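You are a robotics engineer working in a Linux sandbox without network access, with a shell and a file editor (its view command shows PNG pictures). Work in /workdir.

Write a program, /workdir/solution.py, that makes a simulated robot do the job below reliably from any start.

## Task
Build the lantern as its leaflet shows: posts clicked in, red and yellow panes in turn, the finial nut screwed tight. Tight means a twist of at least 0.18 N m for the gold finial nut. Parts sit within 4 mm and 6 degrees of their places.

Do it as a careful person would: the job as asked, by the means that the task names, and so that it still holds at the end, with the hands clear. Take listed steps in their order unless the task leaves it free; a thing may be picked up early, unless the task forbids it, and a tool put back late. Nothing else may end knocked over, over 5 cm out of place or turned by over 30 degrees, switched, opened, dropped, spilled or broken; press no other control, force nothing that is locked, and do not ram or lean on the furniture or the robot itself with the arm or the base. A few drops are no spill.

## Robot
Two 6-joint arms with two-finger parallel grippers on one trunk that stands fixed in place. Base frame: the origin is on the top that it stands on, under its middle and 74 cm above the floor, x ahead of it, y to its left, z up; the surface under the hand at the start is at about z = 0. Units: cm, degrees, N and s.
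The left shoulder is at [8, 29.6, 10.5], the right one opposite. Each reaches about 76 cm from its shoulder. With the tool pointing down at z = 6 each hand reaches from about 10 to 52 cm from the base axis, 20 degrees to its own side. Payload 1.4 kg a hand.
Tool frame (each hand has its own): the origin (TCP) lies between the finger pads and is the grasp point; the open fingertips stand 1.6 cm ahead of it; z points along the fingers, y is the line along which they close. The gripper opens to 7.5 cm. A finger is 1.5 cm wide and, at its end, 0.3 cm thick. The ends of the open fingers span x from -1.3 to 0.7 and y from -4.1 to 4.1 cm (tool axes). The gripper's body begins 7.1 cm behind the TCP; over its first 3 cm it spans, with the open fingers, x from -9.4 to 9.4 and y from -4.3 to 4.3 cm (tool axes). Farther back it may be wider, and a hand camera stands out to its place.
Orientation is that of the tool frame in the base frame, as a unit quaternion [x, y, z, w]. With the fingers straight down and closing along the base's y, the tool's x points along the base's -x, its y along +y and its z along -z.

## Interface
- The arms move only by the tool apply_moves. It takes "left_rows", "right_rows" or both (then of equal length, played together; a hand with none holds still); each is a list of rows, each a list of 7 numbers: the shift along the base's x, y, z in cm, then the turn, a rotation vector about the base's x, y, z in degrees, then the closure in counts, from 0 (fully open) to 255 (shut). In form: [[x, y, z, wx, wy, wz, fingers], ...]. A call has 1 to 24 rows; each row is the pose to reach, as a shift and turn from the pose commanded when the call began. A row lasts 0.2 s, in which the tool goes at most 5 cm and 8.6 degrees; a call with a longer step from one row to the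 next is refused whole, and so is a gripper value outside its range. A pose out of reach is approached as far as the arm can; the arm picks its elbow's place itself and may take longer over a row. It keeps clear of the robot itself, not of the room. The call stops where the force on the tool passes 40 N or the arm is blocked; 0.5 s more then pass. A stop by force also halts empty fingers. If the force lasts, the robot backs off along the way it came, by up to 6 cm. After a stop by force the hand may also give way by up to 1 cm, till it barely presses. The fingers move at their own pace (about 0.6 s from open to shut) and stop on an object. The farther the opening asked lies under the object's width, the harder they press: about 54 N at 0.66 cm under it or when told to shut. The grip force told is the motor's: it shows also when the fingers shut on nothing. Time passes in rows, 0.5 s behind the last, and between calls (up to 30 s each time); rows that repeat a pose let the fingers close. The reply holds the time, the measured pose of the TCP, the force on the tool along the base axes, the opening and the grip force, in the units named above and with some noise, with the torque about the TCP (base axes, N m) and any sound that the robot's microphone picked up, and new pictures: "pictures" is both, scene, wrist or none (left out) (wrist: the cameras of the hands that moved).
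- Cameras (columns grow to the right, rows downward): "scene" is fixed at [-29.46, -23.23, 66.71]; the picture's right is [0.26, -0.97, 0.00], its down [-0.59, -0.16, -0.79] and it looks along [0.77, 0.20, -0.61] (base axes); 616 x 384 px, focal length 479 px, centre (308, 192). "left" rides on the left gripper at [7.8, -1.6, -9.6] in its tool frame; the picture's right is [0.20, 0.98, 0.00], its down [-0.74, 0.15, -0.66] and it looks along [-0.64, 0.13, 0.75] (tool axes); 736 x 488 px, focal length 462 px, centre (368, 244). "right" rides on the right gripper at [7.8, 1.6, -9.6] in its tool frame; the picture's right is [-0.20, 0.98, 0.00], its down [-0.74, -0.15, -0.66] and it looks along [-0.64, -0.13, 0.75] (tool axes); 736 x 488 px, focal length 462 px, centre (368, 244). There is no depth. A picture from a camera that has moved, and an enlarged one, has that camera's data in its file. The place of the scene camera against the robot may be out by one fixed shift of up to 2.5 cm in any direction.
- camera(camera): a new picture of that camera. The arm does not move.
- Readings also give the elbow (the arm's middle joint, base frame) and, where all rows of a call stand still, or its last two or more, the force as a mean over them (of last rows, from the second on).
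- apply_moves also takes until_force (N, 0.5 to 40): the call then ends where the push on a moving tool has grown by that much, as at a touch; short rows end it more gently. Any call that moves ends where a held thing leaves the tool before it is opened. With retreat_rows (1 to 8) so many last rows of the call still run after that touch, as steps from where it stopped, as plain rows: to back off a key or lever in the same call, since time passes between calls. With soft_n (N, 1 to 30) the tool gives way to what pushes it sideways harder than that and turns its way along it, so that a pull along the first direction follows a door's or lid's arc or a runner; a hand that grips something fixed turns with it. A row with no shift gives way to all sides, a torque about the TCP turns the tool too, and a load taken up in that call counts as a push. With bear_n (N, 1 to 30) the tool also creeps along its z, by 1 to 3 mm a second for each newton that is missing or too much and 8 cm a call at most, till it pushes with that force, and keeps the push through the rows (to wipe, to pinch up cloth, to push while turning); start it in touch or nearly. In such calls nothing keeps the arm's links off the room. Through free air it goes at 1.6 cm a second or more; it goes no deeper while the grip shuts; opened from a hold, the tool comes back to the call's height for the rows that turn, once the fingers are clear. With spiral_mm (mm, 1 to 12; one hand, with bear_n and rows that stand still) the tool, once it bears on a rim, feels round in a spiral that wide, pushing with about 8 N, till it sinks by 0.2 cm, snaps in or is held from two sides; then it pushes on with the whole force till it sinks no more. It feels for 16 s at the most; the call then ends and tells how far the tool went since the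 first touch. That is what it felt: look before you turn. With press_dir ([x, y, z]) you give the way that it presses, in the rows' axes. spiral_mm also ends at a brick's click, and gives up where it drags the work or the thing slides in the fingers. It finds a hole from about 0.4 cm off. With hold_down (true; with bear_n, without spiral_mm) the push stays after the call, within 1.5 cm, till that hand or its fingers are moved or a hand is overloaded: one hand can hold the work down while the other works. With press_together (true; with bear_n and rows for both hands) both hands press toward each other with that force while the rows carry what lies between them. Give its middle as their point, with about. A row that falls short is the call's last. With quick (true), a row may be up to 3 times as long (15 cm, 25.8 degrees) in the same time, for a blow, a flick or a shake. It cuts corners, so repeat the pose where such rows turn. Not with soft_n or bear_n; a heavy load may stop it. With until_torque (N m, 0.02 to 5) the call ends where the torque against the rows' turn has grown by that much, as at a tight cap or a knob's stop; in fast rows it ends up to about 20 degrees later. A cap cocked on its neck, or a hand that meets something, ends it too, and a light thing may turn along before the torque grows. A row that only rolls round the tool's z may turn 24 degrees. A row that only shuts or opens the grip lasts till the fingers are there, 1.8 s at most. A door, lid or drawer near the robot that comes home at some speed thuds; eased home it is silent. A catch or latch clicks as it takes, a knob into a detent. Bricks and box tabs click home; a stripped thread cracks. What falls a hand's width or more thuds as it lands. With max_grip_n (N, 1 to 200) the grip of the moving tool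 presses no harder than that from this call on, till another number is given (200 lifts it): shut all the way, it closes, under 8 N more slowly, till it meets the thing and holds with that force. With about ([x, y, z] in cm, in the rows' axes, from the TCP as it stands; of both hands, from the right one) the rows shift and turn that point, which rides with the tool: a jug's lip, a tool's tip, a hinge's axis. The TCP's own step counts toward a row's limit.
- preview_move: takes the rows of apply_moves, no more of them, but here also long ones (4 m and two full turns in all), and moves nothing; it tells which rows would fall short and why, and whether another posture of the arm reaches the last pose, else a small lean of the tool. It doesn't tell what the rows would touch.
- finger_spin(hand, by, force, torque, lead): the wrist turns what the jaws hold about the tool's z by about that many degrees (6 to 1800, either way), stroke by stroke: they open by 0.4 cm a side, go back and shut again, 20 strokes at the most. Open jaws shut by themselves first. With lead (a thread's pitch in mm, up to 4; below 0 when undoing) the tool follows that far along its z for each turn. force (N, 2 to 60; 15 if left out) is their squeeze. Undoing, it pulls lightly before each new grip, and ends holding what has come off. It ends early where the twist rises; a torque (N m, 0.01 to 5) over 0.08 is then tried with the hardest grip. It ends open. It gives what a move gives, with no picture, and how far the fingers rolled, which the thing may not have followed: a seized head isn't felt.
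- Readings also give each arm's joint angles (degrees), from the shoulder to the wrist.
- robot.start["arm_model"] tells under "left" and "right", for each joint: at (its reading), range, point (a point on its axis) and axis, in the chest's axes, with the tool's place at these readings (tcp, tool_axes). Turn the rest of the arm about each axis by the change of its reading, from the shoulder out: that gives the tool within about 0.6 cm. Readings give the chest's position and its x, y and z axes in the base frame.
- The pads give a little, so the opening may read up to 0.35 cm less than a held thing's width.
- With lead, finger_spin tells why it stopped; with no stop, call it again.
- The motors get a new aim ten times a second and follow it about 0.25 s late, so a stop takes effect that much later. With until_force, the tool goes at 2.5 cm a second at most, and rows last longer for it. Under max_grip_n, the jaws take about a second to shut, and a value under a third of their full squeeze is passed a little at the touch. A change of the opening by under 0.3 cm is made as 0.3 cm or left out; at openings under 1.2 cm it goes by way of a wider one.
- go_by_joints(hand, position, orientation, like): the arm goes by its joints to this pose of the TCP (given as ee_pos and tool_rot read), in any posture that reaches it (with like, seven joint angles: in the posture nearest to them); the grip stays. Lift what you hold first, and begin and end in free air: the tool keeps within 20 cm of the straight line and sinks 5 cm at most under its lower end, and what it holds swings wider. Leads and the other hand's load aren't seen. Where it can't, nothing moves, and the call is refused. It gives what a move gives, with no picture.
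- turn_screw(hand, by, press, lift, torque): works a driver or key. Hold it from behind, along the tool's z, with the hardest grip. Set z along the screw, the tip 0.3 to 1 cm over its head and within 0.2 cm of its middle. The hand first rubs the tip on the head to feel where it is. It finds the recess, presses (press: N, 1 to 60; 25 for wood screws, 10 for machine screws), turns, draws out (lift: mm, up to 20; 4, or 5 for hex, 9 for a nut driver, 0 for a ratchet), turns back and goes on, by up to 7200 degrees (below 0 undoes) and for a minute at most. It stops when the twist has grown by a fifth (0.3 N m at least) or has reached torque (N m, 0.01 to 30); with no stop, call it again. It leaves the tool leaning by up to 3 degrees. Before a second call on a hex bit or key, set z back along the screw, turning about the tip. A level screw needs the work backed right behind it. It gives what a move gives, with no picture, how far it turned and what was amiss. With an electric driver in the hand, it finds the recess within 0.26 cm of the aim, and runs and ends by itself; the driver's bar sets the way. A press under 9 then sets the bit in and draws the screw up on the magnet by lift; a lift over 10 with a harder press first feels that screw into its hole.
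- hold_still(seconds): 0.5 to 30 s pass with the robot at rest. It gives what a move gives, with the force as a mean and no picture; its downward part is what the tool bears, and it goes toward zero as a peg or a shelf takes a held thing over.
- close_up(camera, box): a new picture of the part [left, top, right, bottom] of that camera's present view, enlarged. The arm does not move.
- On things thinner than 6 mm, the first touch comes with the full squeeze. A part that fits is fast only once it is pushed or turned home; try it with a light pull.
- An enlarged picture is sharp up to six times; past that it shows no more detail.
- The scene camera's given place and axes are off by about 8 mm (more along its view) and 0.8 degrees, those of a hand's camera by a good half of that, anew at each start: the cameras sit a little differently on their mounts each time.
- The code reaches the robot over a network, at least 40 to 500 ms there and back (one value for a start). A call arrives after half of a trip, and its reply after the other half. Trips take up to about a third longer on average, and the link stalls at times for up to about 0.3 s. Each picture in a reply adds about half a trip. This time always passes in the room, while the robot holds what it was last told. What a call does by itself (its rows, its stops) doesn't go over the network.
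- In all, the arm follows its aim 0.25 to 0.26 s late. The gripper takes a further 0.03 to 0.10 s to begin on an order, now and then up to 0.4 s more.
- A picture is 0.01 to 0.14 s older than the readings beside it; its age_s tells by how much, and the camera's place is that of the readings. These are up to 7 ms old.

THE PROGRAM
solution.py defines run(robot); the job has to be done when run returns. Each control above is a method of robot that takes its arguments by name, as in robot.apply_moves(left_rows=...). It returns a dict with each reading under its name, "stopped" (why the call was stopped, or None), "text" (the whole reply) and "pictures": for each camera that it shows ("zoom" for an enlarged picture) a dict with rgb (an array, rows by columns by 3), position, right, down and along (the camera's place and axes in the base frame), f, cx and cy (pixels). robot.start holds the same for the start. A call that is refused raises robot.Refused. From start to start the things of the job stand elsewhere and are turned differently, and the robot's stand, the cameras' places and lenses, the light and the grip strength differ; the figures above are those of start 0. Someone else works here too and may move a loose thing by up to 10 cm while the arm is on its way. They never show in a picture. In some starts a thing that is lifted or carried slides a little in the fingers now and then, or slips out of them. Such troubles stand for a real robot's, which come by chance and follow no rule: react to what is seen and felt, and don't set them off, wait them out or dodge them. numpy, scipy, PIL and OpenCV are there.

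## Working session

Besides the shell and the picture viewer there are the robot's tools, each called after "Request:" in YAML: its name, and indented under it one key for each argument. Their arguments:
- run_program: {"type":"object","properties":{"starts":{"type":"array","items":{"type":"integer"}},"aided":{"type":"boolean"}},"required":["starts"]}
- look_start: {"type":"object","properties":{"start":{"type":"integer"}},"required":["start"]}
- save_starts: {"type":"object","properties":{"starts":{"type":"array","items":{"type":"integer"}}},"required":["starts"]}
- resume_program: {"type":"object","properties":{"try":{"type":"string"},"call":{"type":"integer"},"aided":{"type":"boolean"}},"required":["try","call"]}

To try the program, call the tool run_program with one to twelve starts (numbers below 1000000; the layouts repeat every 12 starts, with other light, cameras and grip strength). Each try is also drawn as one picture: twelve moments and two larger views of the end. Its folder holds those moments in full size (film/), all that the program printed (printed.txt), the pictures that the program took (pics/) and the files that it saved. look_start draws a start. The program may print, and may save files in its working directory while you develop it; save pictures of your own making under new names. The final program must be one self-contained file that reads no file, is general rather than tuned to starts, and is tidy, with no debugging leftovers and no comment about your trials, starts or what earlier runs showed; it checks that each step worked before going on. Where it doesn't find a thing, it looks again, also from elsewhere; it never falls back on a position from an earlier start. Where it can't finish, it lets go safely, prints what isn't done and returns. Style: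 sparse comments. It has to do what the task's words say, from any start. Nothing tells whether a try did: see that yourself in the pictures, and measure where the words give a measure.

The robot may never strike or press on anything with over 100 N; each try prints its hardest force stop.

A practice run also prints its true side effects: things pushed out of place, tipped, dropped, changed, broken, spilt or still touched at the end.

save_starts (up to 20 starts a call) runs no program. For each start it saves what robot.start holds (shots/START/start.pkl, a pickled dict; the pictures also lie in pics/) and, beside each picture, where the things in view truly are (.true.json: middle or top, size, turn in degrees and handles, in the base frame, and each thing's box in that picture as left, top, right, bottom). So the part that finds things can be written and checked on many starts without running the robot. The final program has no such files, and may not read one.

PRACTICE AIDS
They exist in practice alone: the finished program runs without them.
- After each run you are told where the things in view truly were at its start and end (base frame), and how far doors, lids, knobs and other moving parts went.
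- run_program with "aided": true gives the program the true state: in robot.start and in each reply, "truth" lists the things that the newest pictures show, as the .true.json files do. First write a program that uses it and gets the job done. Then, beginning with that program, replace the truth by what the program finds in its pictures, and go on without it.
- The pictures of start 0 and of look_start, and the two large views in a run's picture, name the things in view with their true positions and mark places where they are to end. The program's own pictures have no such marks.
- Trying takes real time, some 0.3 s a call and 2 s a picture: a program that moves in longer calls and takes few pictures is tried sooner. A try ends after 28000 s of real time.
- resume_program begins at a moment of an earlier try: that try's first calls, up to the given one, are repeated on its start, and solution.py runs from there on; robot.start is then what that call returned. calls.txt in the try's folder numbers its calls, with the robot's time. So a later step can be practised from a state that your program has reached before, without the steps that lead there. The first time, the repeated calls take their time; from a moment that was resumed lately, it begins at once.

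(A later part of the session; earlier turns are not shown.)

```bash
cd /workdir && cat src/g_job.py src/h_run.py | head -c 29800
```

```text
# ----------------------------------------------------------------- handling

# Points that the watching hand should see, from the mouth of each seat.
SIGHTS = {"post": [(0, 0, 0.2), (0, 0, 0.9), (0, 0, 2), (0, 0, 5)], "ring": [(0, 0, -6), (0, 0, -0.5), (0, 0, 0.5), (0, 0, 2)],
          "red": [(x, 0, z) for x in (-2.2, 2.2) for z in (0.3, 1, 4, 8)], "nut": [(0, 0, z) for z in (-0.4, 0.5, 1.5, 3)],
          "roof": [(0, 0, -7), *lathe([(1.5, 10)], 6), *lathe([(-11, 10)], 3)]}
SIGHTS["yellow"] = SIGHTS["red"]
IN_GRIP_PUSH, THUMB_PUSH, TWIST, PITCH = 26, 40, 0.3, 0.125
ASIDE = 0.17 * np.array([(0, 0), (1, 0), (-1, 0), (0, 1), (0, -1), (1, 1), (-1, -1), (1, -1), (-1, 1)])


def in_grip(part):
    """What is known of a part's pose in the fingers: it can slide and swing between them."""
    A = np.kron(np.eye(2), part.T[:3, :3])
    cov = np.linalg.inv(A.T @ spread([0.2, 0.04, 0.2], [0.7, 0.5, 0.7]) @ A)
    about, pinch = part.T[1, :3], inv(part.T)[:3, 3]
    sway = rad(3) * np.r_[np.cross(pinch, about), about]
    cov[5, 5] += rad(4) ** 2 * (part.kind == "roof")
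    return part.T.copy(), np.linalg.inv(cov + np.outer(sway, sway))


def trace_slide(fit, part):
    """Fits anew a part that has slid or swung far in the fingers."""
    start, tried = fit.free[part][0], []
    for T in (pose(R=ry(sway)) @ start @ pose((0, 0, slide)) for sway in (0, -9, 9, -18, 18) for slide in (0, -0.8, 0.8, 1.6)):
        part.T = T
        share, length = Fit([(view, [part]) for view, _ in fit.looks], {part: in_grip(part)}, fit.things).refine((0.5, 0.25)).support()
        tried.append((share * length / (length + 8), part.T))
    part.T = max(tried, key=lambda trial: trial[0])[1]
    fit.free[part] = in_grip(part)
    fit.refine((0.5, 0.25, 0.15))


class Job:
    def __init__(self, robot):
        self.robot, self.room = robot, Room(robot)
        self.survey, self.base, self.steps, self.plan = Survey(self.room), None, [], None

    def fix(self, arms, anchor, cm, loose=None, glance=False):
        """Looks with these hands and refines their poses, the anchor's and those of the parts on it or in a hand."""
        family = self.room.family(anchor)
        held = [arm.held for arm in arms if arm.held]
        free = {arm.hand: (arm.hand.T.copy(), spread(0.4 * cm, 0.6 * cm)) for arm in arms}
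        free.update({part: in_grip(part) for part in held})
        free.update({part: (part.rest, spread(0.3, 4) if part is loose else spread(0.1, 1)) for part in family if part.parent})
        free[anchor] = resting(anchor, 0.4 * cm, 12 * cm) if anchor.kind in ("nut", "post") else resting(anchor, 0.15, 0.6)
        around = np.concatenate([extent([t]) + d for t in family + held for d in (-1.5, 1.5)])
        fit = Fit([(arm.look(around), family + held) for arm in arms], free, self.room.in_sight())
        before = {node: node.T for node in free}
        keep(self, fit)  #D
        coarse = Fit([(view, family) for view, _ in fit.looks], free, fit.things)
        fit.best_of(lambda: fit.refine([c for c in (1.2, 0.8, 0.5) if c <= cm] + [0.25, 0.15]),
                    lambda: coarse.rough(1.5 * cm) and fit.refine())
        for part in held:
            if fit.support([part])[0] < 0.6 and not glance:
                report(self, fit, "before slid")  #D
                trace_slide(fit, part)
        report(self, fit, ("glance " if glance else "fix ") + anchor.kind)  #D
        share, length = fit.support(family)
        wrong = any(s < 0.45 and n > 25 for s, n in (fit.support(family, view) for view, _ in fit.looks))
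        if glance or wrong or share < 0.55 or length < 15:
            for node, T in before.items():
                node.T = T
            if wrong or not glance:
                raise Trouble(f"the {anchor.kind} is not seen where it was")
        for arm in arms:
            arm.trust()
        return fit

    def glance(self, arm, anchor):
        """A check on the way that the anchor is still there."""
        return lambda: arm.sees(arm.hand.T, extent([anchor])).any() and self.fix([arm], anchor, 1.2, glance=True)

    def vantage(self, arm, work, q, points):
        """Rates postures q of the other arm for watching the points while this arm goes through the postures work."""
        other = self.room.other(arm)
        T, gap = other.true(q)[0], other.clearance(q, 7.5, beside=[*work, arm.q])
        eye = (T @ other.camera.T)[:, :3, 3]
        shut, wide = other.sees(T, points), other.sees(T, points, True)
        shown = np.where((wide.sum(1) > shut.sum(1))[:, None], wide, shut)
        sight = points + unit(eye[:, None] - points)[:, None] * np.arange(1, 22, 0.4)[:, None, None]
        B, r = arm.balls(work[-1:], cargo=False)
        coarse = sight[:, ::2]
        shown &= (cdist(coarse.reshape(-1, 3), B[0]) > r + 0.2).all(1).reshape(coarse.shape[:3]).all(1)
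        for thing in self.room.things:
            if arm.hand not in thing.chain() and norm(thing.place - points[0]) < 30:
                shown &= (gap_to(thing, sight) > 0.1).all(1) | (gap_to(thing, points) < 0)
        way, across = unit(points.mean(0) - eye), arm.true(work[-1])[0][:3, 1]
        score = (8 * shown.mean(1) + 4 * np.minimum(np.abs(way @ across), 0.8) - norm(points.mean(0) - eye, axis=1) / 20
                 - 2 * np.abs(way[:, 2] + 0.55) + np.minimum(gap, 3.5) / 2 + np.minimum(other.lowest(q), 16) / 5
                 - 2 * np.maximum(np.abs(q[:, 0]) - 1, 0))
        return score - (gap < 2) * (14 - 3 * gap), gap > 1.8

    def watch(self, arm, anchor, points, poses):
        """Sets the other hand where its camera sees the points while this one works at the poses, if there is a way."""
        other, work = self.room.other(arm), arm.solve(np.array(poses))[0]
        q = other.lookouts(points.mean(0))
        q = np.r_[other.q[None], q[np.argsort(-other.clearance(q, 7.5, beside=work[-1:]))[:200]]]
        score, safe = self.vantage(arm, work, q, points)
        for scatter in (0.2, 0.15, 0.1):
            more = np.repeat(q[np.argsort(-score)[:15]], 10, 0) + other.random.normal(0, scatter, (150, 6))
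            more = np.clip(more, *EASY)
            q, score, safe = (np.concatenate(x) for x in zip((q, score, safe), (more, *self.vantage(arm, work, more, points))))
        order = np.argsort(-score)
        T = other.true(q[order[safe[order]]])[0]
        print("  watch", len(T), score.max().round(1), (T[:1] @ other.camera.T)[:, :3, 3].round(), deg(q[order[0]]).round())  #D
        there = other.travel_to_one(T, self.glance(other, anchor))
        if there and other.sees(other.hand.T, points, True).sum() > other.sees(other.hand.T, points).sum():
            other.jaws(7.5)
        return there

    def spares(self, planner, many=False):
        kind = planner.part.kind
        if kind in ("ring", "roof", "nut"):
            return planner.table_seats(many)
        free = [seat for seat in self.room.seats if seat.takes(planner.part)]
        slots = [seat.twin() for seat in free if seat.holder is self.base and many and kind != "post"]
        flat = planner.table_seats(many) if planner.part.parent is None else []
        return slots + flat + [seat for seat in free if seat.holder is not self.base]

    def best_move(self, parts, seat):
        """Of these parts the one to take for the seat, and the plan for its next move; or None."""
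        planners = [Planner(self.room, part) for part in parts]
        plans = [planner.direct(seat) for planner in planners]
        for many in (False, True):
            for k, planner in enumerate(planners if max((plan.score for plan in plans), default=0) < 2 else []):
                plan = planner.detour(seat, self.spares(planner, many))
                if plan and plan.score - 3 > plans[k].score:
                    plans[k] = plan._replace(score=plan.score - 3)
        moves = [(part, plan) for part, plan in zip(parts, plans) if plan.score > -np.inf]
        return max(moves, key=lambda move: move[1].score, default=None)

    def choose(self, seat):
        """The next move for this seat. Parts that lie about or are at a stopover come before those in the racks."""
        parts = [part for part in self.room.of(seat.kind) if part not in [s.part for s in self.steps]]
        about = [part for part in parts if part.parent in (None, self.base)]
        move = self.best_move(about, seat) or self.best_move([part for part in parts if part not in about], seat)
        if not move:
            raise Trouble(f"no way to grasp the {seat.kind} and bring it in")
        return move

    def onward(self, arm, seats):
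        """A new plan for the part that is already in the hand: into one of these seats, a spare one, or onto the table."""
        planner = Planner(self.room, arm.held)
        for seats in (seats, self.spares(planner), self.spares(planner, True), planner.table_seats(True, (30, 60, 90))):
            plans = [planner.as_held(arm, self.plan.hold, s) for s in seats if not s.part]
            if plans and max(plan.score for plan in plans) > -np.inf:
                return max(plans, key=lambda plan: plan.score)
        raise Trouble(f"no place to bring the {arm.held.kind} to")

    def approach(self, part, plan):
        """Brings the open hand before the part, whose frame is first turned into the like one that the plan means."""
        arm, anchor, spin = plan.arm, part.chain()[-1], inv(part.world()) @ plan.pick @ inv(plan.grasp)
        part.T, part.rest = part.T @ spin, part.rest @ spin
        self.park(self.room.other(arm))
        arm.jaws(plan.hold.opening)
        arm.travel(backed(plan.pick, 5), self.glance(arm, anchor))
        self.fix([arm], anchor, 1.2)
        if arm.solve(np.array([backed(part.world() @ plan.grasp, cm) for cm in (0, 1.5)]))[1].min() < 1:
            raise Trouble(f"the {part.kind} lies otherwise than planned")

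    def grasp(self, part, plan):
        arm, hold, goal = plan.arm, plan.hold, lambda d=(0, 0, 0): shifted(part.world() @ plan.grasp, d)
        self.approach(part, plan)
        try:
            if not arm.slide(backed(goal(), 1.5)):
                raise Trouble(f"the hand was stopped near the {part.kind}")
            arm.settle(backed(goal(), 1.5), 0.15, 1)
            seen = self.fix([arm], part.chain()[-1], 0.5).support([part])[0]
            if hold.low and not part.parent:
                arm.settle(goal((0.7 - hold.low) * UP), 0.1, 3)
                self.touch(arm, goal, hold.low)
            else:
                arm.settle(goal(), 0.1, 3)
            if arm.lag() > 0.5:
                arm.nudge((arm.lag() - 0.2) * UP)
            arm.jaws(0, max_grip_n=hold.grip)
            show(arm, "closed")  #D
            if not max(hold.width - 0.5, 0.15) < arm.width < hold.width + 0.4:
                if seen < 0.4:
                    self.room.lose(part)
                raise Trouble(f"the fingers did not get the {part.kind}")
        except Trouble:
            self.withdraw(plan)
            raise

    def take(self, part, plan):
        arm = plan.arm
        self.grasp(part, plan)
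        self.room.unseat(part)
        part.attach(arm.hand)
        part.T[1, 3] -= apply(part.T, (0, 0, plan.hold.height))[1]
        arm.held, arm.span = part, arm.width
        arm.nudge((0, 0, 3), 0.7)

    def withdraw(self, plan):
        plan.arm.jaws(plan.hold.opening)
        plan.arm.slide(backed(plan.arm.hand.T, 5))

    def aim(self, part, plan):
        """A function that gives the tool's pose with the part at a shift from its seat."""
        seat = plan.seat
        now = inv(seat.node.world()) @ plan.place @ part.T
        wanted = min(seat.poses, key=lambda T: apart(T, now)[1])
        if seat.holder and TURNS[part.kind] > 6:
            wanted = wanted @ pose(R=rz(heading((inv(wanted) @ now)[:3, 0])))
        return lambda d=(0, 0, 0): shifted(seat.node.world() @ wanted @ inv(part.T), d)

    def sight(self, arm, holder, cm):
        """Both hands look at the held part and at where it is to go."""
        fit = self.fix([arm, self.room.other(arm)], holder, cm)
        if fit.support([arm.held])[0] < 0.4:
            raise Trouble(f"the {arm.held.kind} is not seen well in the fingers")

    def hover(self, plan, goal, aside=(0, 0)):
        """Brings the part just over the mouth of its seat, or a little aside of it; gives the goal so shifted."""
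        arm, over = plan.arm, plan.seat.shifts()[-1]
        for _ in range(4):
            arm.settle(goal(over), 0.1, 2)
            before = arm.hand.place - goal(over)[:3, 3]
            self.sight(arm, plan.seat.holder, 0.5)
            print("  miss", np.round(apart(arm.hand.T, goal(over)), 2), true_of(self, arm.held), true_of(self, plan.seat.holder))  #D
            if norm(arm.hand.place - goal(over)[:3, 3] - before) < 0.25 and apart(arm.hand.T, goal(over))[1] < 2:
                break
        aside = rz(heading(arm.hand.place - self.room.other(arm).camera.place))[:, :2] @ aside
        arm.steady(goal(over + aside))
        return lambda d=(0, 0, 0): goal(aside + d)

    def lower(self, arm, goal, z, step=0.4, **options):
        """Lowers the part to z over its seat; tells whether it followed."""
        lag, force = arm.lag(), arm.force[2]
        ran = arm.nudge(goal((0, 0, z))[:3, 3] - arm.hand.place, step, **options)
        show(arm, f"lower {z:.1f} at {(arm.hand.T - goal())[:3, 3].round(2)}")  #D
        return ran and (arm.lag() - lag < 0.3 or arm.force[2] - force < 4)

    def seek(self, arm, goal):
        """Feels round for the rod with a part that hangs on it, for as long as the part sinks; tells whether it is down."""
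        heights = [np.inf, (arm.hand.T - goal())[2, 3]]
        while 0.5 < heights[-1] < heights[-2] - 0.5:
            arm.play([arm.command] * 2, bear_n=10, spiral_mm=4, press_dir=[0, 0, -1])
            show(arm, f"seek at {(arm.hand.T - goal())[:3, 3].round(2)}")  #D
            arm.command = arm.reading.copy()
            heights.append((arm.hand.T - goal())[2, 3])
        return heights[-1] < 0.5

    def enter(self, plan, goal):
        """Lowers the part into its seat. After a miss it aims aside, first along the watching camera's sight."""
        arm, seat = plan.arm, plan.seat
        arm.clicked = False
        for aside in ASIDE * (1.7 if seat.kind == "roof" else 1):
            aimed = self.hover(plan, goal, aside)
            if self.lower(arm, aimed, max(seat.mouth - 0.8, 0), 0.3):
                self.lower(arm, aimed, -0.05, 0.5, until_force=18)
            if (arm.hand.T - goal())[2, 3] < 0.5 or seat.kind == "roof" and self.seek(arm, goal):
                return aimed()
            arm.slide(goal(seat.shifts()[-1]), 0.5)
        raise Trouble(f"the {seat.kind} does not go in")

    def press(self, arm, T, most):
        """Presses straight down over the pose T till a click is heard, and eases off."""
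        for _ in range(16):
            if arm.clicked or arm.force[2] > most or arm.hand.place[2] < T[2, 3] - 0.5:
                break
            arm.settle(pose((*T[:2, 3], arm.hand.place[2] - 0.3), T[:3, :3]), 0, 1)
            show(arm, f"press at {(arm.hand.T - T)[:3, 3].round(2)} {apart(arm.hand.T, T)[1]:.1f}")  #D
            if arm.reply["stopped"]:
                break
        arm.slide(arm.hand.T, 0.5)

    def thumb(self, arm, post):
        """Presses a post home with the shut fingertips."""
        back = arm.hand.T
        tip = apply(pose(R=back[:3, :3]), [(-0.4, 0, 1.4), (0.65, 0, 1.4)])
        goal = lambda z: pose(apply(post.world(), (0, 0, 9 + z)) - tip[np.argmin(tip[:, 2])], back[:3, :3])
        arm.jaws(0, max_grip_n=200)
        arm.slide(goal(1.2))
        arm.settle(goal(0.6), 0.08)
        arm.clicked = False
        self.press(arm, goal(0), THUMB_PUSH)
        arm.slide(goal(1.2), 0.5)
        arm.slide(back)

    def let_go(self, plan, T, loose=False):
        """Notes that the part is now in its seat, at T."""
        part, plan.arm.held = plan.arm.held, None
        part.parent, part.T, plan.seat.part, plan.seat.loose = None, T, part, loose
        part.attach(plan.seat.holder)
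        part.rest = part.T.copy()

    def confirm(self, plan):
        """Sees that the part sits in its seat."""
        seat, part = plan.seat, plan.seat.part
        fit = self.fix([plan.arm, self.room.other(plan.arm)], seat.holder, 0.8, loose=part)
        middle = (0, 0, BULK[part.kind][-1][3] / 2)
        cm, degrees = norm(apply(part.T, middle) - apply(part.rest, middle)), angle(part.axis, UP)
        if part.kind == "roof":
            degrees = 2 * apart(part.T, part.rest)[1]
        print("  confirm", part.kind, np.round(fit.support([part]), 2), round(cm, 2), round(degrees, 1), true_of(self, part))  #D
        if fit.support([part])[0] < 0.45 or cm > 0.6 or degrees > 8:
            if fit.support([part])[0] < 0.6:
                self.room.lose(part)
            seat.part, part.rest = None, part.T.copy()
            raise Trouble(f"the {part.kind} does not sit right")

    def set_down(self, part, plan):
        arm, seat, goal = plan.arm, plan.seat, self.aim(part, plan)
        self.park(self.room.other(arm))
        arm.travel(goal(seat.shifts()[0]))
        arm.slide(goal(seat.shifts()[-1]))
        self.lower(arm, goal, -0.15, 0.3)
        self.let_go(plan, goal() @ part.T if seat.settled is None else seat.node.world() @ seat.settled)
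        self.withdraw(plan)

    def put(self, part, plan):
        arm, seat, goal = plan.arm, plan.seat, self.aim(part, plan)
        if not seat.holder:
            return self.set_down(part, plan)
        points = apply(seat.node.world(), np.array(SIGHTS[part.kind]) + (0, 0, seat.mouth))
        poses = [backed(goal(), 5), *(move @ goal() for move in seat.moves()), goal((0, 0, seat.mouth))]
        self.park(self.room.other(arm))
        arm.travel(goal(seat.shifts()[0]), self.glance(arm, seat.holder))
        if not self.watch(arm, seat.holder, points, poses):
            arm.park()
            self.watch(arm, seat.holder, points, poses)
            arm.travel(goal(seat.shifts()[0]))
        self.sight(arm, seat.holder, 1.2)
        clicks = part.kind == "post" and seat.holder is self.base
        try:
            for d in seat.shifts()[:-1]:
                arm.settle(goal(d), 0.2, 2)
            if part.kind == "nut":
                return self.thread(plan, goal)
            home = self.enter(plan, goal)
            if clicks:
                self.press(arm, home, IN_GRIP_PUSH)
        except Trouble:
            if arm.held:
                for d in seat.shifts()[::-1]:
                    arm.slide(goal(d), 0.8)
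            raise
        self.let_go(plan, goal() @ part.T, clicks and not arm.clicked)
        self.withdraw(plan)
        self.confirm(plan)

    def touch(self, arm, goal, below=0.2):
        """Lowers the tool toward the goal till it bears on something; gives its pose there."""
        lag, height = arm.lag(), lambda: (arm.hand.T - goal())[2, 3]
        for _ in range(14):
            arm.settle(goal((0, 0, height() - 0.15)), 0, 1)
            show(arm, f"touch {(arm.hand.T - goal())[:3, 3].round(2)}")  #D
            if arm.lag() - lag > 0.3 or height() < -below:
                break
        return goal((0, 0, height()))

    def stroke_ends(self, arm, T, centre):
        """How far the hand can turn from the pose T about the rod, clockwise and back."""
        q, room = arm.solve(orbit(T, centre, np.arange(-130, 131, 5)))
        ok = (room > 5) & (np.abs(q[:, 4]) < 1.2) & (arm.clearance(q, 4.6, False, self.room.family(self.base)) > 0.5)
        on, back = (5 * np.argmin(np.r_[side, False]) for side in (ok[25::-1], ok[27:]))
        on = min(on, max(65, 130 - back))
        return -on, min(back, 130 - on)

    def thread(self, plan, goal):
        """Starts the nut on the rod, and tries with a light pull whether it has caught."""
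        arm, nut = plan.arm, plan.arm.held
        for aside in ASIDE:
            aimed = self.hover(plan, goal, aside)
            arm.nudge((0, 0, 0.4))
            free, T = arm.lag(), self.touch(arm, aimed)
            centre = (T @ nut.T)[:3, 3]
            end, start = self.stroke_ends(arm, T, centre)
            end = max(end, -FIRST_TURN)
            arm.swing(shifted(T, -0.2 * UP), centre, end, until_torque=TWIST)
            show(arm, f"first turn {end} {start} free {free:.2f}")  #D
            arm.slide(shifted(orbit(T, centre, end), 0.5 * UP))
            show(arm, "pull")  #D
            if arm.lag() < free - 0.17:
                arm.slide(orbit(T, centre, end))
                self.let_go(plan, orbit(T, centre, end) @ nut.T, True)
                return self.screw(plan, T)
            arm.swing(shifted(T, 0.5 * UP), centre, min(start, 30))
            arm.swing(shifted(T, 0.8 * UP), centre, 0)
        raise Trouble("the nut does not catch on the thread")

    def tighten(self, arm, T, centre, end, friction):
        """Turns the nut on in small steps; tells whether its twist, less the joints' friction, came up to TWIST."""
        for degrees in np.arange(arm.turned(T) - 2, end - 5, -2)[:12]:
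            arm.play([arm.to_read(orbit(T, centre, degrees))] * 2)
            show(arm, f"tighten {degrees:.0f} {friction:.2f}")  #D
            if arm.torque[2] - friction > TWIST:
                print(f"The nut's twist is {arm.torque[2] - friction:.2f} N m.")
                return True
        return False

    def screw(self, plan, T):
        """Screws the nut tight in strokes from the tool pose T. It bears down a little, so that the base does not turn along."""
        arm, seat, nut = plan.arm, plan.seat, plan.seat.part
        centre, top, turned, friction, tight = nut.place, nut.T[2, 3], 0, [0.1], False
        other = self.room.other(arm)
        level = T = shifted(T, (centre[2] + plan.hold.height - apply(T, (0, 0, 1.2))[2]) * UP)
        arm.jaws(plan.hold.opening)
        try:
            other.travel_to_one(other.parking()[None])
            end, start = self.stroke_ends(arm, T, centre)
            print("  strokes", end, start, centre)  #D
            while not tight:
                if turned > 9 * 360 or start - end < 40:
                    raise Trouble("the nut does not come tight")
                nut.T[2, 3] = nut.rest[2, 3] = max(top - turned / 360 * PITCH, NUT_SEAT)
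                level = shifted(T, (max(nut.T[2, 3], min(top, NUT_SEAT + 0.35)) - top) * UP)
                arm.swing(level, centre, start)
                arm.settle(orbit(level, centre, start), 0.1, 1)
                arm.jaws(0, max_grip_n=plan.hold.grip)
                if not 2.1 < arm.width < 3.1:
                    raise Trouble("the nut is not between the fingers")
                bearing = shifted(level, -0.3 * UP)
                ran = arm.swing(bearing, centre, end, until_torque=0.22)
                show(arm, f"turn {start - arm.turned(T):.0f} {turned:.0f}")  #D
                if ran and arm.torque[2] < np.median(friction) + 0.15:
                    friction.append(arm.torque[2])
                else:
                    tight = self.tighten(arm, bearing, centre, end, np.median(friction))
                    peek(self, "tightened")  #D
                turned += max(start - arm.turned(T), 20)
                arm.jaws(plan.hold.opening)
        finally:
            arm.jaws(plan.hold.opening)
            arm.swing(level, centre, 0)
            self.withdraw(plan)
        nut.T[2, 3] = nut.rest[2, 3] = NUT_SEAT
        seat.loose = False
        self.confirm(plan)

    def secure(self, seat):
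        """Comes back to a post that has not clicked, or to a nut that is not tight."""
        part = seat.part
        self.plan = plan = Planner(self.room, part).in_place(seat)
        if plan.score == -np.inf:
            raise Trouble(f"no way to get at the {part.kind}")
        if part.kind == "nut":
            self.grasp(part, plan)
            return self.screw(plan, plan.arm.hand.T)
        self.approach(part, plan)
        for _ in range(2):
            self.thumb(plan.arm, part)
            seat.loose = not plan.arm.clicked
            self.confirm(plan)
            if not seat.loose:
                return
        print("A post was pressed hard, but no click was heard.")
        seat.loose = False

    def park(self, *arms):
        """Parks these arms; if one finds no way, the other arm makes room first."""
        for arm in arms:
            try:
                arm.park()
            except Trouble:
                self.room.other(arm).park()
                arm.park()

    def open_seats(self):
        return [seat for seat in self.steps if not seat.part or seat.loose]

    def advance(self, seat):
        """One move toward filling this seat."""
        part = self.plan and self.plan.arm.held
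        if part:
            self.plan = self.onward(self.plan.arm, [seat] if self.plan.hold.use == "final" and part.kind == seat.kind else [])
        elif seat.part:
            return self.secure(seat)
        else:
            part, self.plan = self.choose(seat)
            tell_plan(self, seat)  #D
            self.take(part, self.plan)
        self.put(part, self.plan)

    def build(self):
        """Goes through the leaflet. After a setback, and at the end, it looks everything over."""
        self.base = self.base or self.survey.begin()
        self.steps = self.steps or lantern_seats(self.base, self.room.arms)
        self.room.seats += [s for s in self.steps if s not in self.room.seats]
        moves, unsure = Counter(), False
        while unsure or self.open_seats():
            seat = next(iter(self.open_seats()), None)
            moves[seat] += 1
            if moves[seat] > 14:
                raise Trouble("too many setbacks")
            try:
                if unsure:
                    self.park(*self.room.arms)
                    self.survey.review()
                    unsure = False
                else:
                    checkpoint(self)  #D
                    self.room.whim = 0.4 * max(moves[seat] - 3, 0)
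                    self.advance(seat)
                    unsure = not self.open_seats()
            except (Trouble, ValueError, self.robot.Refused) as trouble:
                traceback.print_exc() if not isinstance(trouble, Trouble) else 0  #D
                print("Setback:", trouble)
                unsure = True

    def leave(self):
        """Sets down what a hand still holds, and takes the hands clear."""
        for _ in range(3):
            try:
                if self.plan and self.plan.arm.held:
                    self.plan = self.onward(self.plan.arm, [])
                    self.put(self.plan.arm.held, self.plan)
                return self.park(*self.room.arms)
            except (Trouble, ValueError, self.robot.Refused) as trouble:
                print("Setback:", trouble)


def run(robot):
    job = Job(robot)
    try:
        job.build()
    except (Trouble, ValueError, robot.Refused) as trouble:
        print("Giving up:", trouble)
    job.leave()
    left = [seat.kind for seat in job.open_seats()] if job.steps else ["the whole lantern"]
    print("Not done: " + ", ".join(left) if left else "The lantern is built.")
```

```bash
cd /workdir && cat src/e_plan.py src/f_survey.py | head -c 29900
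```

```text
# ------------------------------------------------------ grasps and regrasps

class Hold:
    """One way to grip a part. Pinches: height on the part, offset across it, depth along the fingers, merit.

    use: "final" if it will do for the lantern, "stopover" if it won't, "fallen" if it is only for a part that lies about.
    low: how far below the pinch the fingertips may feel for the table.
    """

    def __init__(self, pinches, width, opening, grip, leans=(-65, 65), headings=(0,), liked=10, rolls=(0,), use="final", low=0):
        self.width, self.opening, self.grip, self.use, self.low = width, opening, grip, use, low
        found = [(pose((x, 0, z), pointing(a, lean)) @ pose((0, 0, -depth), rz(roll)), merit - abs(lean - liked) / 15 - abs(roll) / 5)
                 for z, x, depth, merit in pinches for lean in range(leans[0], leans[1] + 1, 5) for a in headings for roll in rolls]
        self.poses, self.merit = (np.array(column) for column in zip(*found))
        self.height = pinches[0][0]


PANE_HOLDS = [Hold([(z, x, 0.4, merit - abs(x) / 2) for z, merit in ((8.1, 0), (8.7, -1.5)) for x in (-1.2, -0.6, 0, 0.6, 1.2)],
                   0.39, 2.4, 40),
              Hold([(7.9, 0, 0.3, 0)], 5.06, 6.8, 12, headings=(90,), use="stopover"),
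              Hold([(7.9, 0, 1.6, -3)], 5.06, 6.8, 20, (-115, 115), (90,), use="fallen", low=0.2),
              Hold([(z, 0, 0.9, 0) for z in (7.9, 4.5, 1.2)], 5.06, 6.8, 20, (-150, 150), (90,), use="fallen"),
              Hold([(z, x, 0.7, -1) for z, x in ((1, 0), (4.5, -1.7), (4.5, 1.7))], 0.39, 2.4, 40, (-180, 175), use="fallen")]
HOLDS = {"post": [Hold([(7.9, 0, 0.1, 0)], 1.35, 3.4, 200),
                  Hold([(6, 0, 1.15, -3), (3.5, 0, 1.15, -5)], 1.25, 3.4, 200, (-150, 150), use="fallen", low=0.2)],
         "red": PANE_HOLDS, "yellow": PANE_HOLDS,
         "ring": [Hold([(3.2, 0, 0.7, 0), (3.7, 0, 0.9, -1)], 4, 6.4, 20)],
         "roof": [Hold([(3.3, 0, 0.9, 0)], 3.7, 6, 200, headings=(0, 15, 30, 45))],
         "nut": [Hold([(0.9, 0, 1.2, 0), (1.1, 0, 1.1, -0.5)], 2.7, 4.6, 200, (10, 35), liked=20, low=0.6),
                 Hold([(0.9, 0, 1.2, 5)], 2.8, 5.2, 30, (-140, 140), liked=0, rolls=(-16, 0, 16), use="stopover")]}
TURNS = {"post": 36, "red": 2, "yellow": 2, "ring": 36, "roof": 6, "nut": 36}
FIRST_TURN, LIFTS = 60, pose([(0, 0, 1.5), (0, 0, 3)])
Plan = namedtuple("Plan", "score arm hold grasp pick place seat")


def alike(kind):
    """The turns about a part's axis that change nothing."""
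    return pose(R=rz(np.arange(TURNS[kind]) * 360 / TURNS[kind]))


def backed(T, cm):
    return T @ pose((0, 0, -cm))


def weakest(*scores):
    """A chain's score: near that of its weakest link, but the others count a little."""
    return 2 - 3 * np.logaddexp.reduce(-np.array(scores) / 3)


class Seat:
    """A place for a part, on a holder or on the table.

    way: shifts from there on the way in. mouth: how much higher the part rests if it misses.
    poses: the part's allowed poses in the seat's frame. settled: the pose that it takes once let go.
    turns: angles through which the hand has to turn the part there.
    """

    def __init__(self, kind, holder, T, way, mouth=0, poses=None, settled=None, turns=()):
        self.kind, self.holder, self.node = kind, holder, Node(None, T, holder)
        self.way, self.mouth, self.settled, self.turns = np.array(way, float), mouth, settled, turns
        self.part, self.loose = None, False
        self.poses = alike(kind) if poses is None else poses

    def takes(self, part):
        """Whether the seat is empty and made for such a part; a rack's slots take panes of either colour."""
        return not self.part and (part.kind == self.kind or part.kind == "yellow" and self.holder.kind == "pane rack")

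    def twin(self):
        """The same place, as a stopover."""
        return Seat(self.kind, self.holder, self.node.T, self.way, self.mouth)

    def shifts(self):
        return self.way @ self.holder.world()[:3, :3].T if self.holder else self.way

    def moves(self):
        return [*pose(self.shifts()), *(orbit(np.eye(4), self.node.place, a) for a in self.turns)]


def lantern_seats(base, arms):
    """The places of the parts, in the order of the leaflet. Slots near a shoulder come first, as they may need a stopover."""
    seats = [Seat("ring", base, pose((0, 0, DECK)), [(0, 0, 13.5), (0, 0, 12.2)], ROD_TOP - DECK)]
    seats += [Seat("post", base, pose(R=rz(a)) @ pose((CIRCLE, 0, 1.4)), [(0, 0, 3.2), (0, 0, 1.6)], 1.2)
              for a in range(0, 360, 60)]
    for kind, first in (("red", 30), ("yellow", 90)):
        slots = [Seat(kind, base, pose(R=rz(a)) @ pose((APOTHEM, 0, 1.1), rz(90)),
                      [rz(a) @ (2.6, 0, 2.5), (0, 0, 2.3), (0, 0, 1.9)], 1.5) for a in range(first, 360, 120)]
        seats += sorted(slots, key=lambda slot: min(norm(slot.node.place - arm.root) for arm in arms))
    return seats + [Seat("roof", base, pose((0, 0, ROOF_SEAT)), [(0, 0, 6.2), (0, 0, 4.6)], 3.65),
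                    Seat("nut", base, pose((0, 0, ROD_TOP - 0.3)), [(0, 0, 2.2), (0, 0, 0.9)], 0.3,
                         turns=(30, -30, -FIRST_TURN))]


def rack_seats(rack):
    if rack.kind == "post rack":
        return [Seat("post", rack, pose((x, y, 0.8)), [(0, 0, 3.2), (0, 0, 1.6)], 1.2) for x in (-3.5, 3.5) for y in (-7, 0, 7)]
    return [Seat("red", rack, pose((x, y, 0.5)), [(0, 0, 3.5), (0, 0, 1.9)], 1.5) for x in (-4.3, 4.3) for y in (-7.5, 0, 7.5)]


class Planner:
    """Chooses arm and grasp, and where no single grasp will do, a place to set the part down in between."""

    def __init__(self, room, part):
        self.room, self.part = room, part
        self.holds = [hold for hold in HOLDS[part.kind] if hold.use != "fallen" or part.parent is None]

    def ease(self, arm, hold, T, moves):
        """For tool poses T that hold the part, how easy it is to come, hold and leave; -inf where it can't."""
        stages = [(T, hold.opening, 0), (backed(T, 2.5), hold.opening, 0.3), (backed(T, 5), hold.opening, 0.5)]
        stages += [(T, hold.width, 0.25)] + [(move @ T, hold.width, 0) for move in moves]
        solved, other = [arm.solve(S) for S, _, _ in stages], self.room.other(arm)
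        parked = [other.solve(other.parking())[0]]
        room, bent = np.min([r for _, r in solved], 0), np.abs(solved[0][0])
        tips = apply(T, block(1.3, hold.opening + 0.6, 1.5, 1.55, (0.1, 0)))[..., 2].min(-1)
        from_above = (T[..., 2, 2] < -0.2) & (tips > (-1 if hold.low else 0.1))
        ok = np.nonzero((room > 1) & (bent[..., 0] < 1.65) & (bent[..., 4] < 1.25) & from_above)
        gap, least = np.full(len(ok[0]), 1.2), -0.6 - min(self.room.whim, 0.6)
        for k, ((q, _), (_, width, more)) in enumerate(zip(solved, stages)):
            live = gap > least
            if live.any():
                gap[live] = np.minimum(gap[live], arm.clearance(q[ok][live], width, False, [self.part], parked[:k == 2]) - more)
        score, last_resort = np.full(room.shape, -np.inf), (gap < 0.05) | (room[ok] < 3)
        score[ok] = np.where(gap > least, 3 * gap + np.minimum(room[ok], 12) / 4 - bent[ok][:, 4] - 10 * last_resort, -np.inf)
        return score

    def options(self, poses, moves=LIFTS, among=None, final=False):
        """For each arm and hold: the ease of each grasp with the part in the best of these poses, and the tool's pose."""
        found = {}
        for arm in self.room.arms:
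            for hold in self.holds:
                T = poses[None] @ hold.poses[:, None]
                score = np.full(T.shape[:2], -np.inf)
                wanted = np.isfinite(among[arm, hold][0]) if among else np.ones(len(T), bool)
                if wanted.any() and (hold.use == "final" or not final):
                    score[wanted] = self.ease(arm, hold, T[wanted], moves)
                found[arm, hold] = score.max(1), T[np.arange(len(T)), score.argmax(1)]
        return found

    def as_held(self, arm, hold, seat):
        """The best way into a seat with the grasp that the hand has now."""
        T = seat.node.world() @ seat.poses @ inv(self.part.T)
        score = self.ease(arm, hold, T, seat.moves())
        return Plan(score.max(), arm, hold, None, None, T[score.argmax()], seat)

    def link(self, picks, places, seat):
        plans = []
        for (arm, hold), (a, pick) in picks.items():
            b, place = places[arm, hold]
            score = hold.merit + a + b + arm.random.normal(0, self.room.whim, len(a))
            k = np.argmax(score)
            plans.append(Plan(score[k], arm, hold, hold.poses[k], pick[k], place[k], seat))
        return max(plans, key=lambda plan: plan.score)

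    def into(self, seat, picks=None, final=False):
        return self.options(seat.node.world() @ seat.poses, seat.moves(), picks, final)

    def out_of(self, T):
        return self.options(T @ alike(self.part.kind))

    def in_place(self, seat):
        """The best grasp of the part as it sits in its seat."""
        picks = self.options(self.part.world() @ alike(self.part.kind), seat.moves()[1:], final=True)
        return self.link(picks, picks, seat)

    def direct(self, seat):
        self.picks = self.out_of(self.part.world())
        return self.link(self.picks, self.into(seat, self.picks, True), seat)

    def detour(self, seat, spares):
        """The first move of the best chain of two or three."""
        end, stops = self.into(seat, final=True), []
        for spare in spares:
            leave = self.out_of(spare.node.world() @ (spare.poses[0] if spare.settled is None else spare.settled))
            stops.append((self.link(self.picks, self.into(spare, self.picks), spare), leave, self.link(leave, end, seat).score))
        chains = [(weakest(first.score, last), first) for first, _, last in stops]
        if max((score for score, _ in chains), default=-np.inf) < 2:
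            for second, _, last in stops:
                if np.isfinite(last):
                    come = self.into(second.seat)
                    chains += [(weakest(first.score, self.link(leave, come, None).score, last) - 1, first) for first, leave, _ in stops]
        score, first = max(chains, key=lambda chain: chain[0], default=(-np.inf, None))
        return first and first._replace(score=score)

    def free_spots(self, n):
        """Places on the table with room round them, within easy reach."""
        room = self.room
        P = np.stack(np.meshgrid(np.arange(12, 54, 2.), np.arange(-36, 37, 2.), [0.5]), -1).reshape(-1, 3)
        gap = np.min([gap_to(t, P) - 2 * (extent([t])[:, 2].max() > 5) for t in room.things + room.fixed if t is not self.part], 0)
        gap = np.minimum(gap, -(P[:, :2] @ room.low_fence[:, :2].T + room.low_fence[:, 2]).max(1) - 2)
        reach = np.min([np.abs(norm(P[:, :2] - arm.root[:2], axis=1) - 31) for arm in room.arms], 0)
        score, spots = np.where(gap > 3, np.minimum(gap, 12) - np.maximum(reach - 7, 0) / 2, -np.inf), []
        while len(spots) < n and np.isfinite(score.max()):
            spots.append(P[np.argmax(score)] * (1, 1, 0))
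            score[norm(P - spots[-1], axis=1) < 7] = -np.inf
        return spots

    def table_seats(self, many, tilts=(90,)):
        """Places on the table; a post or pane is put down with one of these tilts, and comes to lie flat."""
        kind, seats, way = self.part.kind, [], [(0, 0, 3), (0, 0, 1)]
        for spot in self.free_spots(12 if many else 4):
            arm = min(self.room.arms, key=lambda arm: norm(spot - arm.root))
            turned = [pose(spot, rz(heading(arm.root - spot) + a)) for a in (range(0, 360, 40) if many else (0, 70, -70))]
            if kind in ("ring", "roof"):
                seats.append(Seat(kind, None, pose(spot), way))
            elif kind == "nut":
                tipped = [pose((0, 0, 1.37 * abs(np.sin(rad(t)))), rz(a) @ ry(t)) for t in (-26, 26) for a in range(0, 360, 15)]
                seats.append(Seat(kind, None, pose(spot), way, poses=np.array(tipped), settled=np.eye(4)))
                seats += [Seat(kind, None, T, way, poses=LYING[kind] @ TWOFOLD) for T in turned]
            else:
                poses = np.concatenate([pose(LYING[kind][:3, 3] + z * UP, ry(t - 90) @ LYING[kind][:3, :3]) @ TWOFOLD
                                        for t in tilts for z in (0, 0.8)[:1 + (kind != "post")]])
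                seats += [Seat(kind, None, T @ TWOFOLD[1], way, poses=poses, settled=LYING[kind]) for T in turned]
        return seats


PRINT = {"red": ("red", 7.05), "yellow": ("gold", 7.75)}
WORKTOP = np.array([p for p in spots(np.arange(2, 64, 4), np.arange(-46, 27, 4), 2) if p[0] > 16 or abs(p[1]) < 20])


class Survey:
    """Finds the things on the table with the hands' cameras, from high above them."""

    def __init__(self, room):
        self.room, self.shots, self.shown = room, [], {}
        self.calibrated = self.begun = False

    def lookouts(self, arm):
        """Poses and postures with the hand clear above everything."""
        q = rad(arm.random.uniform((-100, -45, 55, 45, -50, -110), (100, 30, 140, 83, 50, 110), (14000, 6)))
        T = arm.true(q)[0]
        q = q[(T[:, 2, 3] > 16.5) & (T[:, 2, 3] < 32) & (T[:, 2, 2] < -0.6) & (T[:, 0, 3] > 0)]
        q = q[(arm.lowest(q) > 15.5) & (arm.clearance(q) > 1.6)]
        return arm.true(q)[0], q

    def shoot(self, arm, T, score):
        arm.travel_to_one(T[np.argsort(-score)])
        self.shots.append(Shot(arm.robot.camera(camera=arm.name)["pictures"][arm.name], arm))
        return self.shots[-1]

    def sweep(self):
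        """New shots that cover the whole worktop, each time from other places."""
        self.shots, need = [], np.ones(len(WORKTOP))
        for arm in self.room.arms:
            def covered(T):
                sight = (T @ arm.camera.T)[..., None, :3, 3] - WORKTOP
                return arm.sees(T, WORKTOP) * ramp(norm(sight, axis=-1), 75, 35) * ramp(unit(sight)[..., 2], 0.25, 0.7)

            T, _ = self.lookouts(arm)
            side = ramp((WORKTOP[:, 1] + 8) * np.sign(arm.root[1]), -30, 5) + 0.2
            for _ in range(4 if len(T) else 0):
                self.shoot(arm, T, covered(T) @ (need * side))
                need *= 1 - 0.8 * covered(arm.hand.T)
            arm.park()
        print("  sweep", len(T), np.percentile(need, (50, 80, 95)).round(2))  #D

    def close_in(self, place):
        """More shots of one place, from new sides."""
        for arm in self.room.arms:
            T, q = arm.viewpoints(place, (22, 40), n=6000)
            T = T[arm.lowest(q) > 15.5]
            for _ in range(2 if len(T) else 0):
                been = unit([s.camera.place - place for s in self.shots if s.shows(*s.project([place]))[0]] or [UP])
                self.shoot(arm, T, -(unit((T @ arm.camera.T)[:, :3, 3] - place) @ been.T).max(1))
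            arm.park()

    def stock(self, rack):
        """The parts that stand in a rack; of the panes, the three least red ones are yellow."""
        seats, redness = rack_seats(rack), []
        for seat in seats:
            face = apply(seat.node.world(), spots(np.linspace(-2, 2, 5), [0], (6, 7, 8, 8.7)))
            red, gold = (sum(shot.colours(name, face)[0].sum() for shot in self.shots) for name in ("red", "gold"))
            redness.append((red + 1) / (red + gold + 2))
        return [Node("yellow" if seat.kind == "red" and share < np.median(redness) else seat.kind, seat.node.T, rack)
                for seat, share in zip(seats, redness)]

    def match(self, thing, parts, on_table=True):
        """Fits a thing and the parts on it to the nearest shots; tells how well these show it, from 0 to 1."""
        middle, slack = apply(thing.T, [(0, 0, 1.5)]), 1 if self.calibrated else 7
        shots = [s for s in self.shots if s.shows(*s.project(middle))[0]]
        shots = sorted(shots, key=lambda s: norm(s.camera.place - middle))[:5]
        self.shown = {}
        if not shots:
            return np.nan
        targets = [thing, *parts]
        free = {s.camera: (s.camera.T.copy(), spread(0.15 * slack, 0.35 * slack)) for s in shots}
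        free.update({part: (part.T, spread(0.1, 1)) for part in parts})
        free[thing] = resting(thing, 1.5, 15) if on_table else (thing.T, spread(1, 15))
        fit = Fit([(s, targets) for s in shots], free, targets + [t for t in self.room.things if t not in targets])
        if not self.calibrated or BULK[thing.kind][0][0] > 5:
            fit.rough(2 if self.calibrated else 4)
        share, length = fit.refine((1.2, 0.8, 0.5, 0.25)).support()
        for node in free.keys() - {thing}:
            node.T = free[node][0]
        self.shown = {t: fit.support([t])[0] for t in targets if fit.support([t])[1] > 25}
        return share * length / (length + 8)

    def reversed(self, thing):
        """Whether a fallen pane has its print where its plain foot should be."""
        if thing.kind not in PRINT:
            return False
        colour, z = PRINT[thing.kind]
        patch = spots(np.linspace(-0.4, 0.4, 5), [0], np.linspace(-0.3, 0.3, 5))
        foot, top = (np.sum([shot.colours(colour, apply(thing.T, patch + h * UP)) for shot in self.shots], (0, 2)) for h in (9.1 - z, z))
        print("  print", foot, top)  #D
        return foot[0] * top[1] < top[0] * foot[1]

    def search_seats(self, part):
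        """Looks for a lost part in the empty seats."""
        room = self.room
        for seat in room.seats:
            if seat.takes(part) and seat.holder in room.things:
                twin, before = Node(part.kind, seat.node.T, seat.holder), seat.holder.T
                self.match(seat.holder, [t for t in room.things if t.parent is seat.holder] + [twin])
                seat.holder.T = before
                print("  seat", part.kind, seat.node.place, self.shown.get(twin))  #D
                if self.shown.get(twin, 0) > 0.65:
                    room.lost.remove(part)
                    room.things.append(twin)
                    seat.part, seat.loose = twin, seat.holder.kind == "base" and part.kind in ("post", "nut")
                    return True
        return False

    def guesses(self, kind, pattern, place):
        """Poses of a stencil that match, and whether they are on the table. A part may have fallen onto something near the place."""
        room = self.room
        allowed = np.min([norm(GROUND[..., :2] - arm.root[:2], axis=2) for arm in room.arms], 0) < 62
        for other in room.things + room.fixed:
            if other.parent is None:
                allowed &= gap_to(other, GROUND + (0, 0, 0.5)) > 0
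        yield from ((T, True) for T in scan(self.shots, pattern, allowed))
        if self.begun and kind in (*LYING, "ring"):
            self.close_in(place * (1, 1, 0) + 3 * UP)
            keep_heap(self, kind, place)  #D
            yield from ((T, False) for T in scan_heap(self.shots, pattern, place, room.things, room.left.random))

    def search(self, thing):
        """Looks for a lost thing in the present shots."""
        room, old = self.room, thing.T
        parts = [t for t in room.lost if t.parent is thing]
        fresh = "rack" in thing.kind and not self.begun
        pattern = PATTERNS["roofed" if any(t.kind == "roof" for t in parts) else thing.kind]
        best = (0.55, None, None)
        for T, on_table in self.guesses(thing.kind, pattern, old[:3, 3]):
            tried = []  #D
            for P in pattern.poses[:1] if fresh or not self.calibrated else pattern.poses:
                thing.T = T @ P
                load = self.stock(thing) if fresh else parts
                support = self.match(thing, load, on_table) - apart(thing.T, old)[1] / 6000 - 0.1 * self.reversed(thing)
                tried.append(support)  #D
                if support - 0.05 * (not on_table) > best[0]:
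                    best = (support, thing.T, load)
            print("  scan" if on_table else "  heap", thing.kind, T[:3, 3], np.sort(tried)[::-1][:3].round(2))  #D
            if best[0] > 0.75:
                break
        _, T, load = best
        thing.T = old if T is None else T
        if T is None:
            return False
        room.lost = [t for t in room.lost if t is not thing and t not in load]
        room.things += [thing, *load]
        if fresh:
            for seat, part in zip(rack_seats(thing), load):
                seat.part = part
                room.seats.append(seat)
        if self.calibrated:
            room.widen([thing])
        return True

    def find(self):
        """Searches for all that is lost, and looks again from elsewhere while something still is."""
        room = self.room
        for again in range(4):
            if again and room.lost:
                self.sweep()
            for thing in sorted((t for t in room.lost if t.parent is None), key=lambda t: -BULK[t.kind][0][1]):
                if not self.search_seats(thing):
                    self.search(thing)
                found_of(self, thing)  #D
        if self.calibrated:
            self.shots = []
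        if any(t.kind == "base" for t in room.lost):
            raise Trouble("the base is nowhere to be seen")

    def review(self):
        """Checks that everything is where it was, and finds what is not."""
        room = self.room
        self.sweep()
        for thing in [t for t in room.things if t.parent is None]:
            family, old = room.family(thing), thing.T
            support = self.match(thing, [t for t in family if t is not thing])
            print("  review", thing.kind, round(support, 2), np.round(apart(old, thing.T), 1), np.round(list(self.shown.values()), 1))  #D
            if support < 0.65 and self.shown.get(thing, 0) < 0.8:
                thing.T = old
                room.things = [t for t in room.things if t not in family]
                room.lost += family
            else:
                for part in [part for part, share in self.shown.items() if share < 0.35 and part is not thing]:
                    room.lose(part)
        self.find()

    def fit_mounts(self):
        """Finds how each camera sits on its hand, from the outline of the open fingers."""
        for arm in self.room.arms:
            view = View(arm.robot.start["pictures"][arm.name], arm.camera)
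            fit = Fit([(view, arm.fingers)], {arm.camera: (arm.mount, spread(0.45, 0.45))}, [arm.hand, *arm.fingers])
            fit.rough(1.4).refine((0.6, 0.4, 0.2, 0.1))
            print("mount", arm.name, np.round(fit.support(), 2))  #D

    def sightings(self, arm, base):
        """Postures of the arm, each with the hand's pose against the base as its camera saw it."""
        been, seen = [arm.q], []
        T, q = arm.viewpoints(base.place + (0, 0, 3), (22, 36), n=6000)
        T, q = (x[arm.lowest(q) > 15.5] for x in (T, q))
        while len(seen) < 4 and len(been) - len(seen) < 3:
            shot = self.shoot(arm, T, norm(q[:, None] - np.array(been), axis=2).min(1))
            been.append(arm.q)
            fit = Fit([(shot, [base])], {shot.camera: (shot.camera.T.copy(), spread(1, 3))}, [base])
            share, length = fit.rough(4).refine((1.2, 0.8, 0.5, 0.25, 0.15)).support()
            print("  sighting", arm.name, round(share, 2), round(length))  #D
            if share > 0.7 and length > 150:
                seen.append((arm, arm.q, inv(base.T) @ shot.camera.T @ inv(arm.camera.T)))
        arm.park()
        return seen

    def calibrate(self, base):
        """Finds the joints' zero errors from sightings of the base; tells whether these agreed."""
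        arms = self.room.arms
        seen = [s for arm in arms for s in self.sightings(arm, base)]
        if len(seen) < 8:
            return False

        def misses(x):
            T, out = pose((x[0], x[1], 0), rz(x[2])), [x[3:] / np.tile(np.repeat([rad(1.5), 0.1, rad(0.4)], (6, 3, 3)), 2)]
            for arm, q, relative in seen:
                y = x[3:].reshape(2, 12)[arms.index(arm)]
                model = forward(arm.root, q + y[:6])[0] @ pose(y[6:9], expm(y[9:]))
                out.append(twist_of(inv(model) @ T @ relative) / np.repeat([0.1, rad(0.2)], 3))
            return np.concatenate(out)

        found = least_squares(misses, np.r_[base.place[:2], heading(base.T[:3, 0]), np.zeros(24)], x_scale="jac")
        print("calib", np.round(np.sqrt(np.mean(found.fun[24:] ** 2)), 2), (found.x[:2] - base.place[:2]).round(2))  #D
        if np.sqrt(np.mean(found.fun[24:] ** 2)) > 2:
            return False
        base.T = pose((*found.x[:2], 0), rz(found.x[2]))
        for arm, y in zip(arms, found.x[3:].reshape(2, 12)):
            arm.zero, arm.tool = y[:6], pose(y[6:9], expm(y[9:]))
            arm.put(arm.q)
        for shot in self.shots:
            shot.camera.T = shot.arm.true(shot.q)[0] @ shot.arm.camera.T
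        return True

    def begin(self):
        """Gets to know the arms and the kit, and gives the base."""
        room, base = self.room, Node("base", np.eye(4))
        self.fit_mounts()
        for arm in room.arms:
            arm.rise()
        for _ in range(4):
            room.things, room.lost = [], [base]
            self.sweep()
            self.find()
            if self.calibrate(base):
                break
        else:
            raise Trouble("the sightings of the base do not agree")
        self.calibrated = True
        room.lost = [Node(kind, np.eye(4)) for kind in ("pane rack", "post rack", "roof", "ring", "nut")]
        keep_survey(self)  #D
        self.find()
        if room.lost:
            raise Trouble(f"the {room.lost[0].kind} is nowhere to be seen")
        room.widen([base])
        room.floor, self.begun = 0, True
        return base
```

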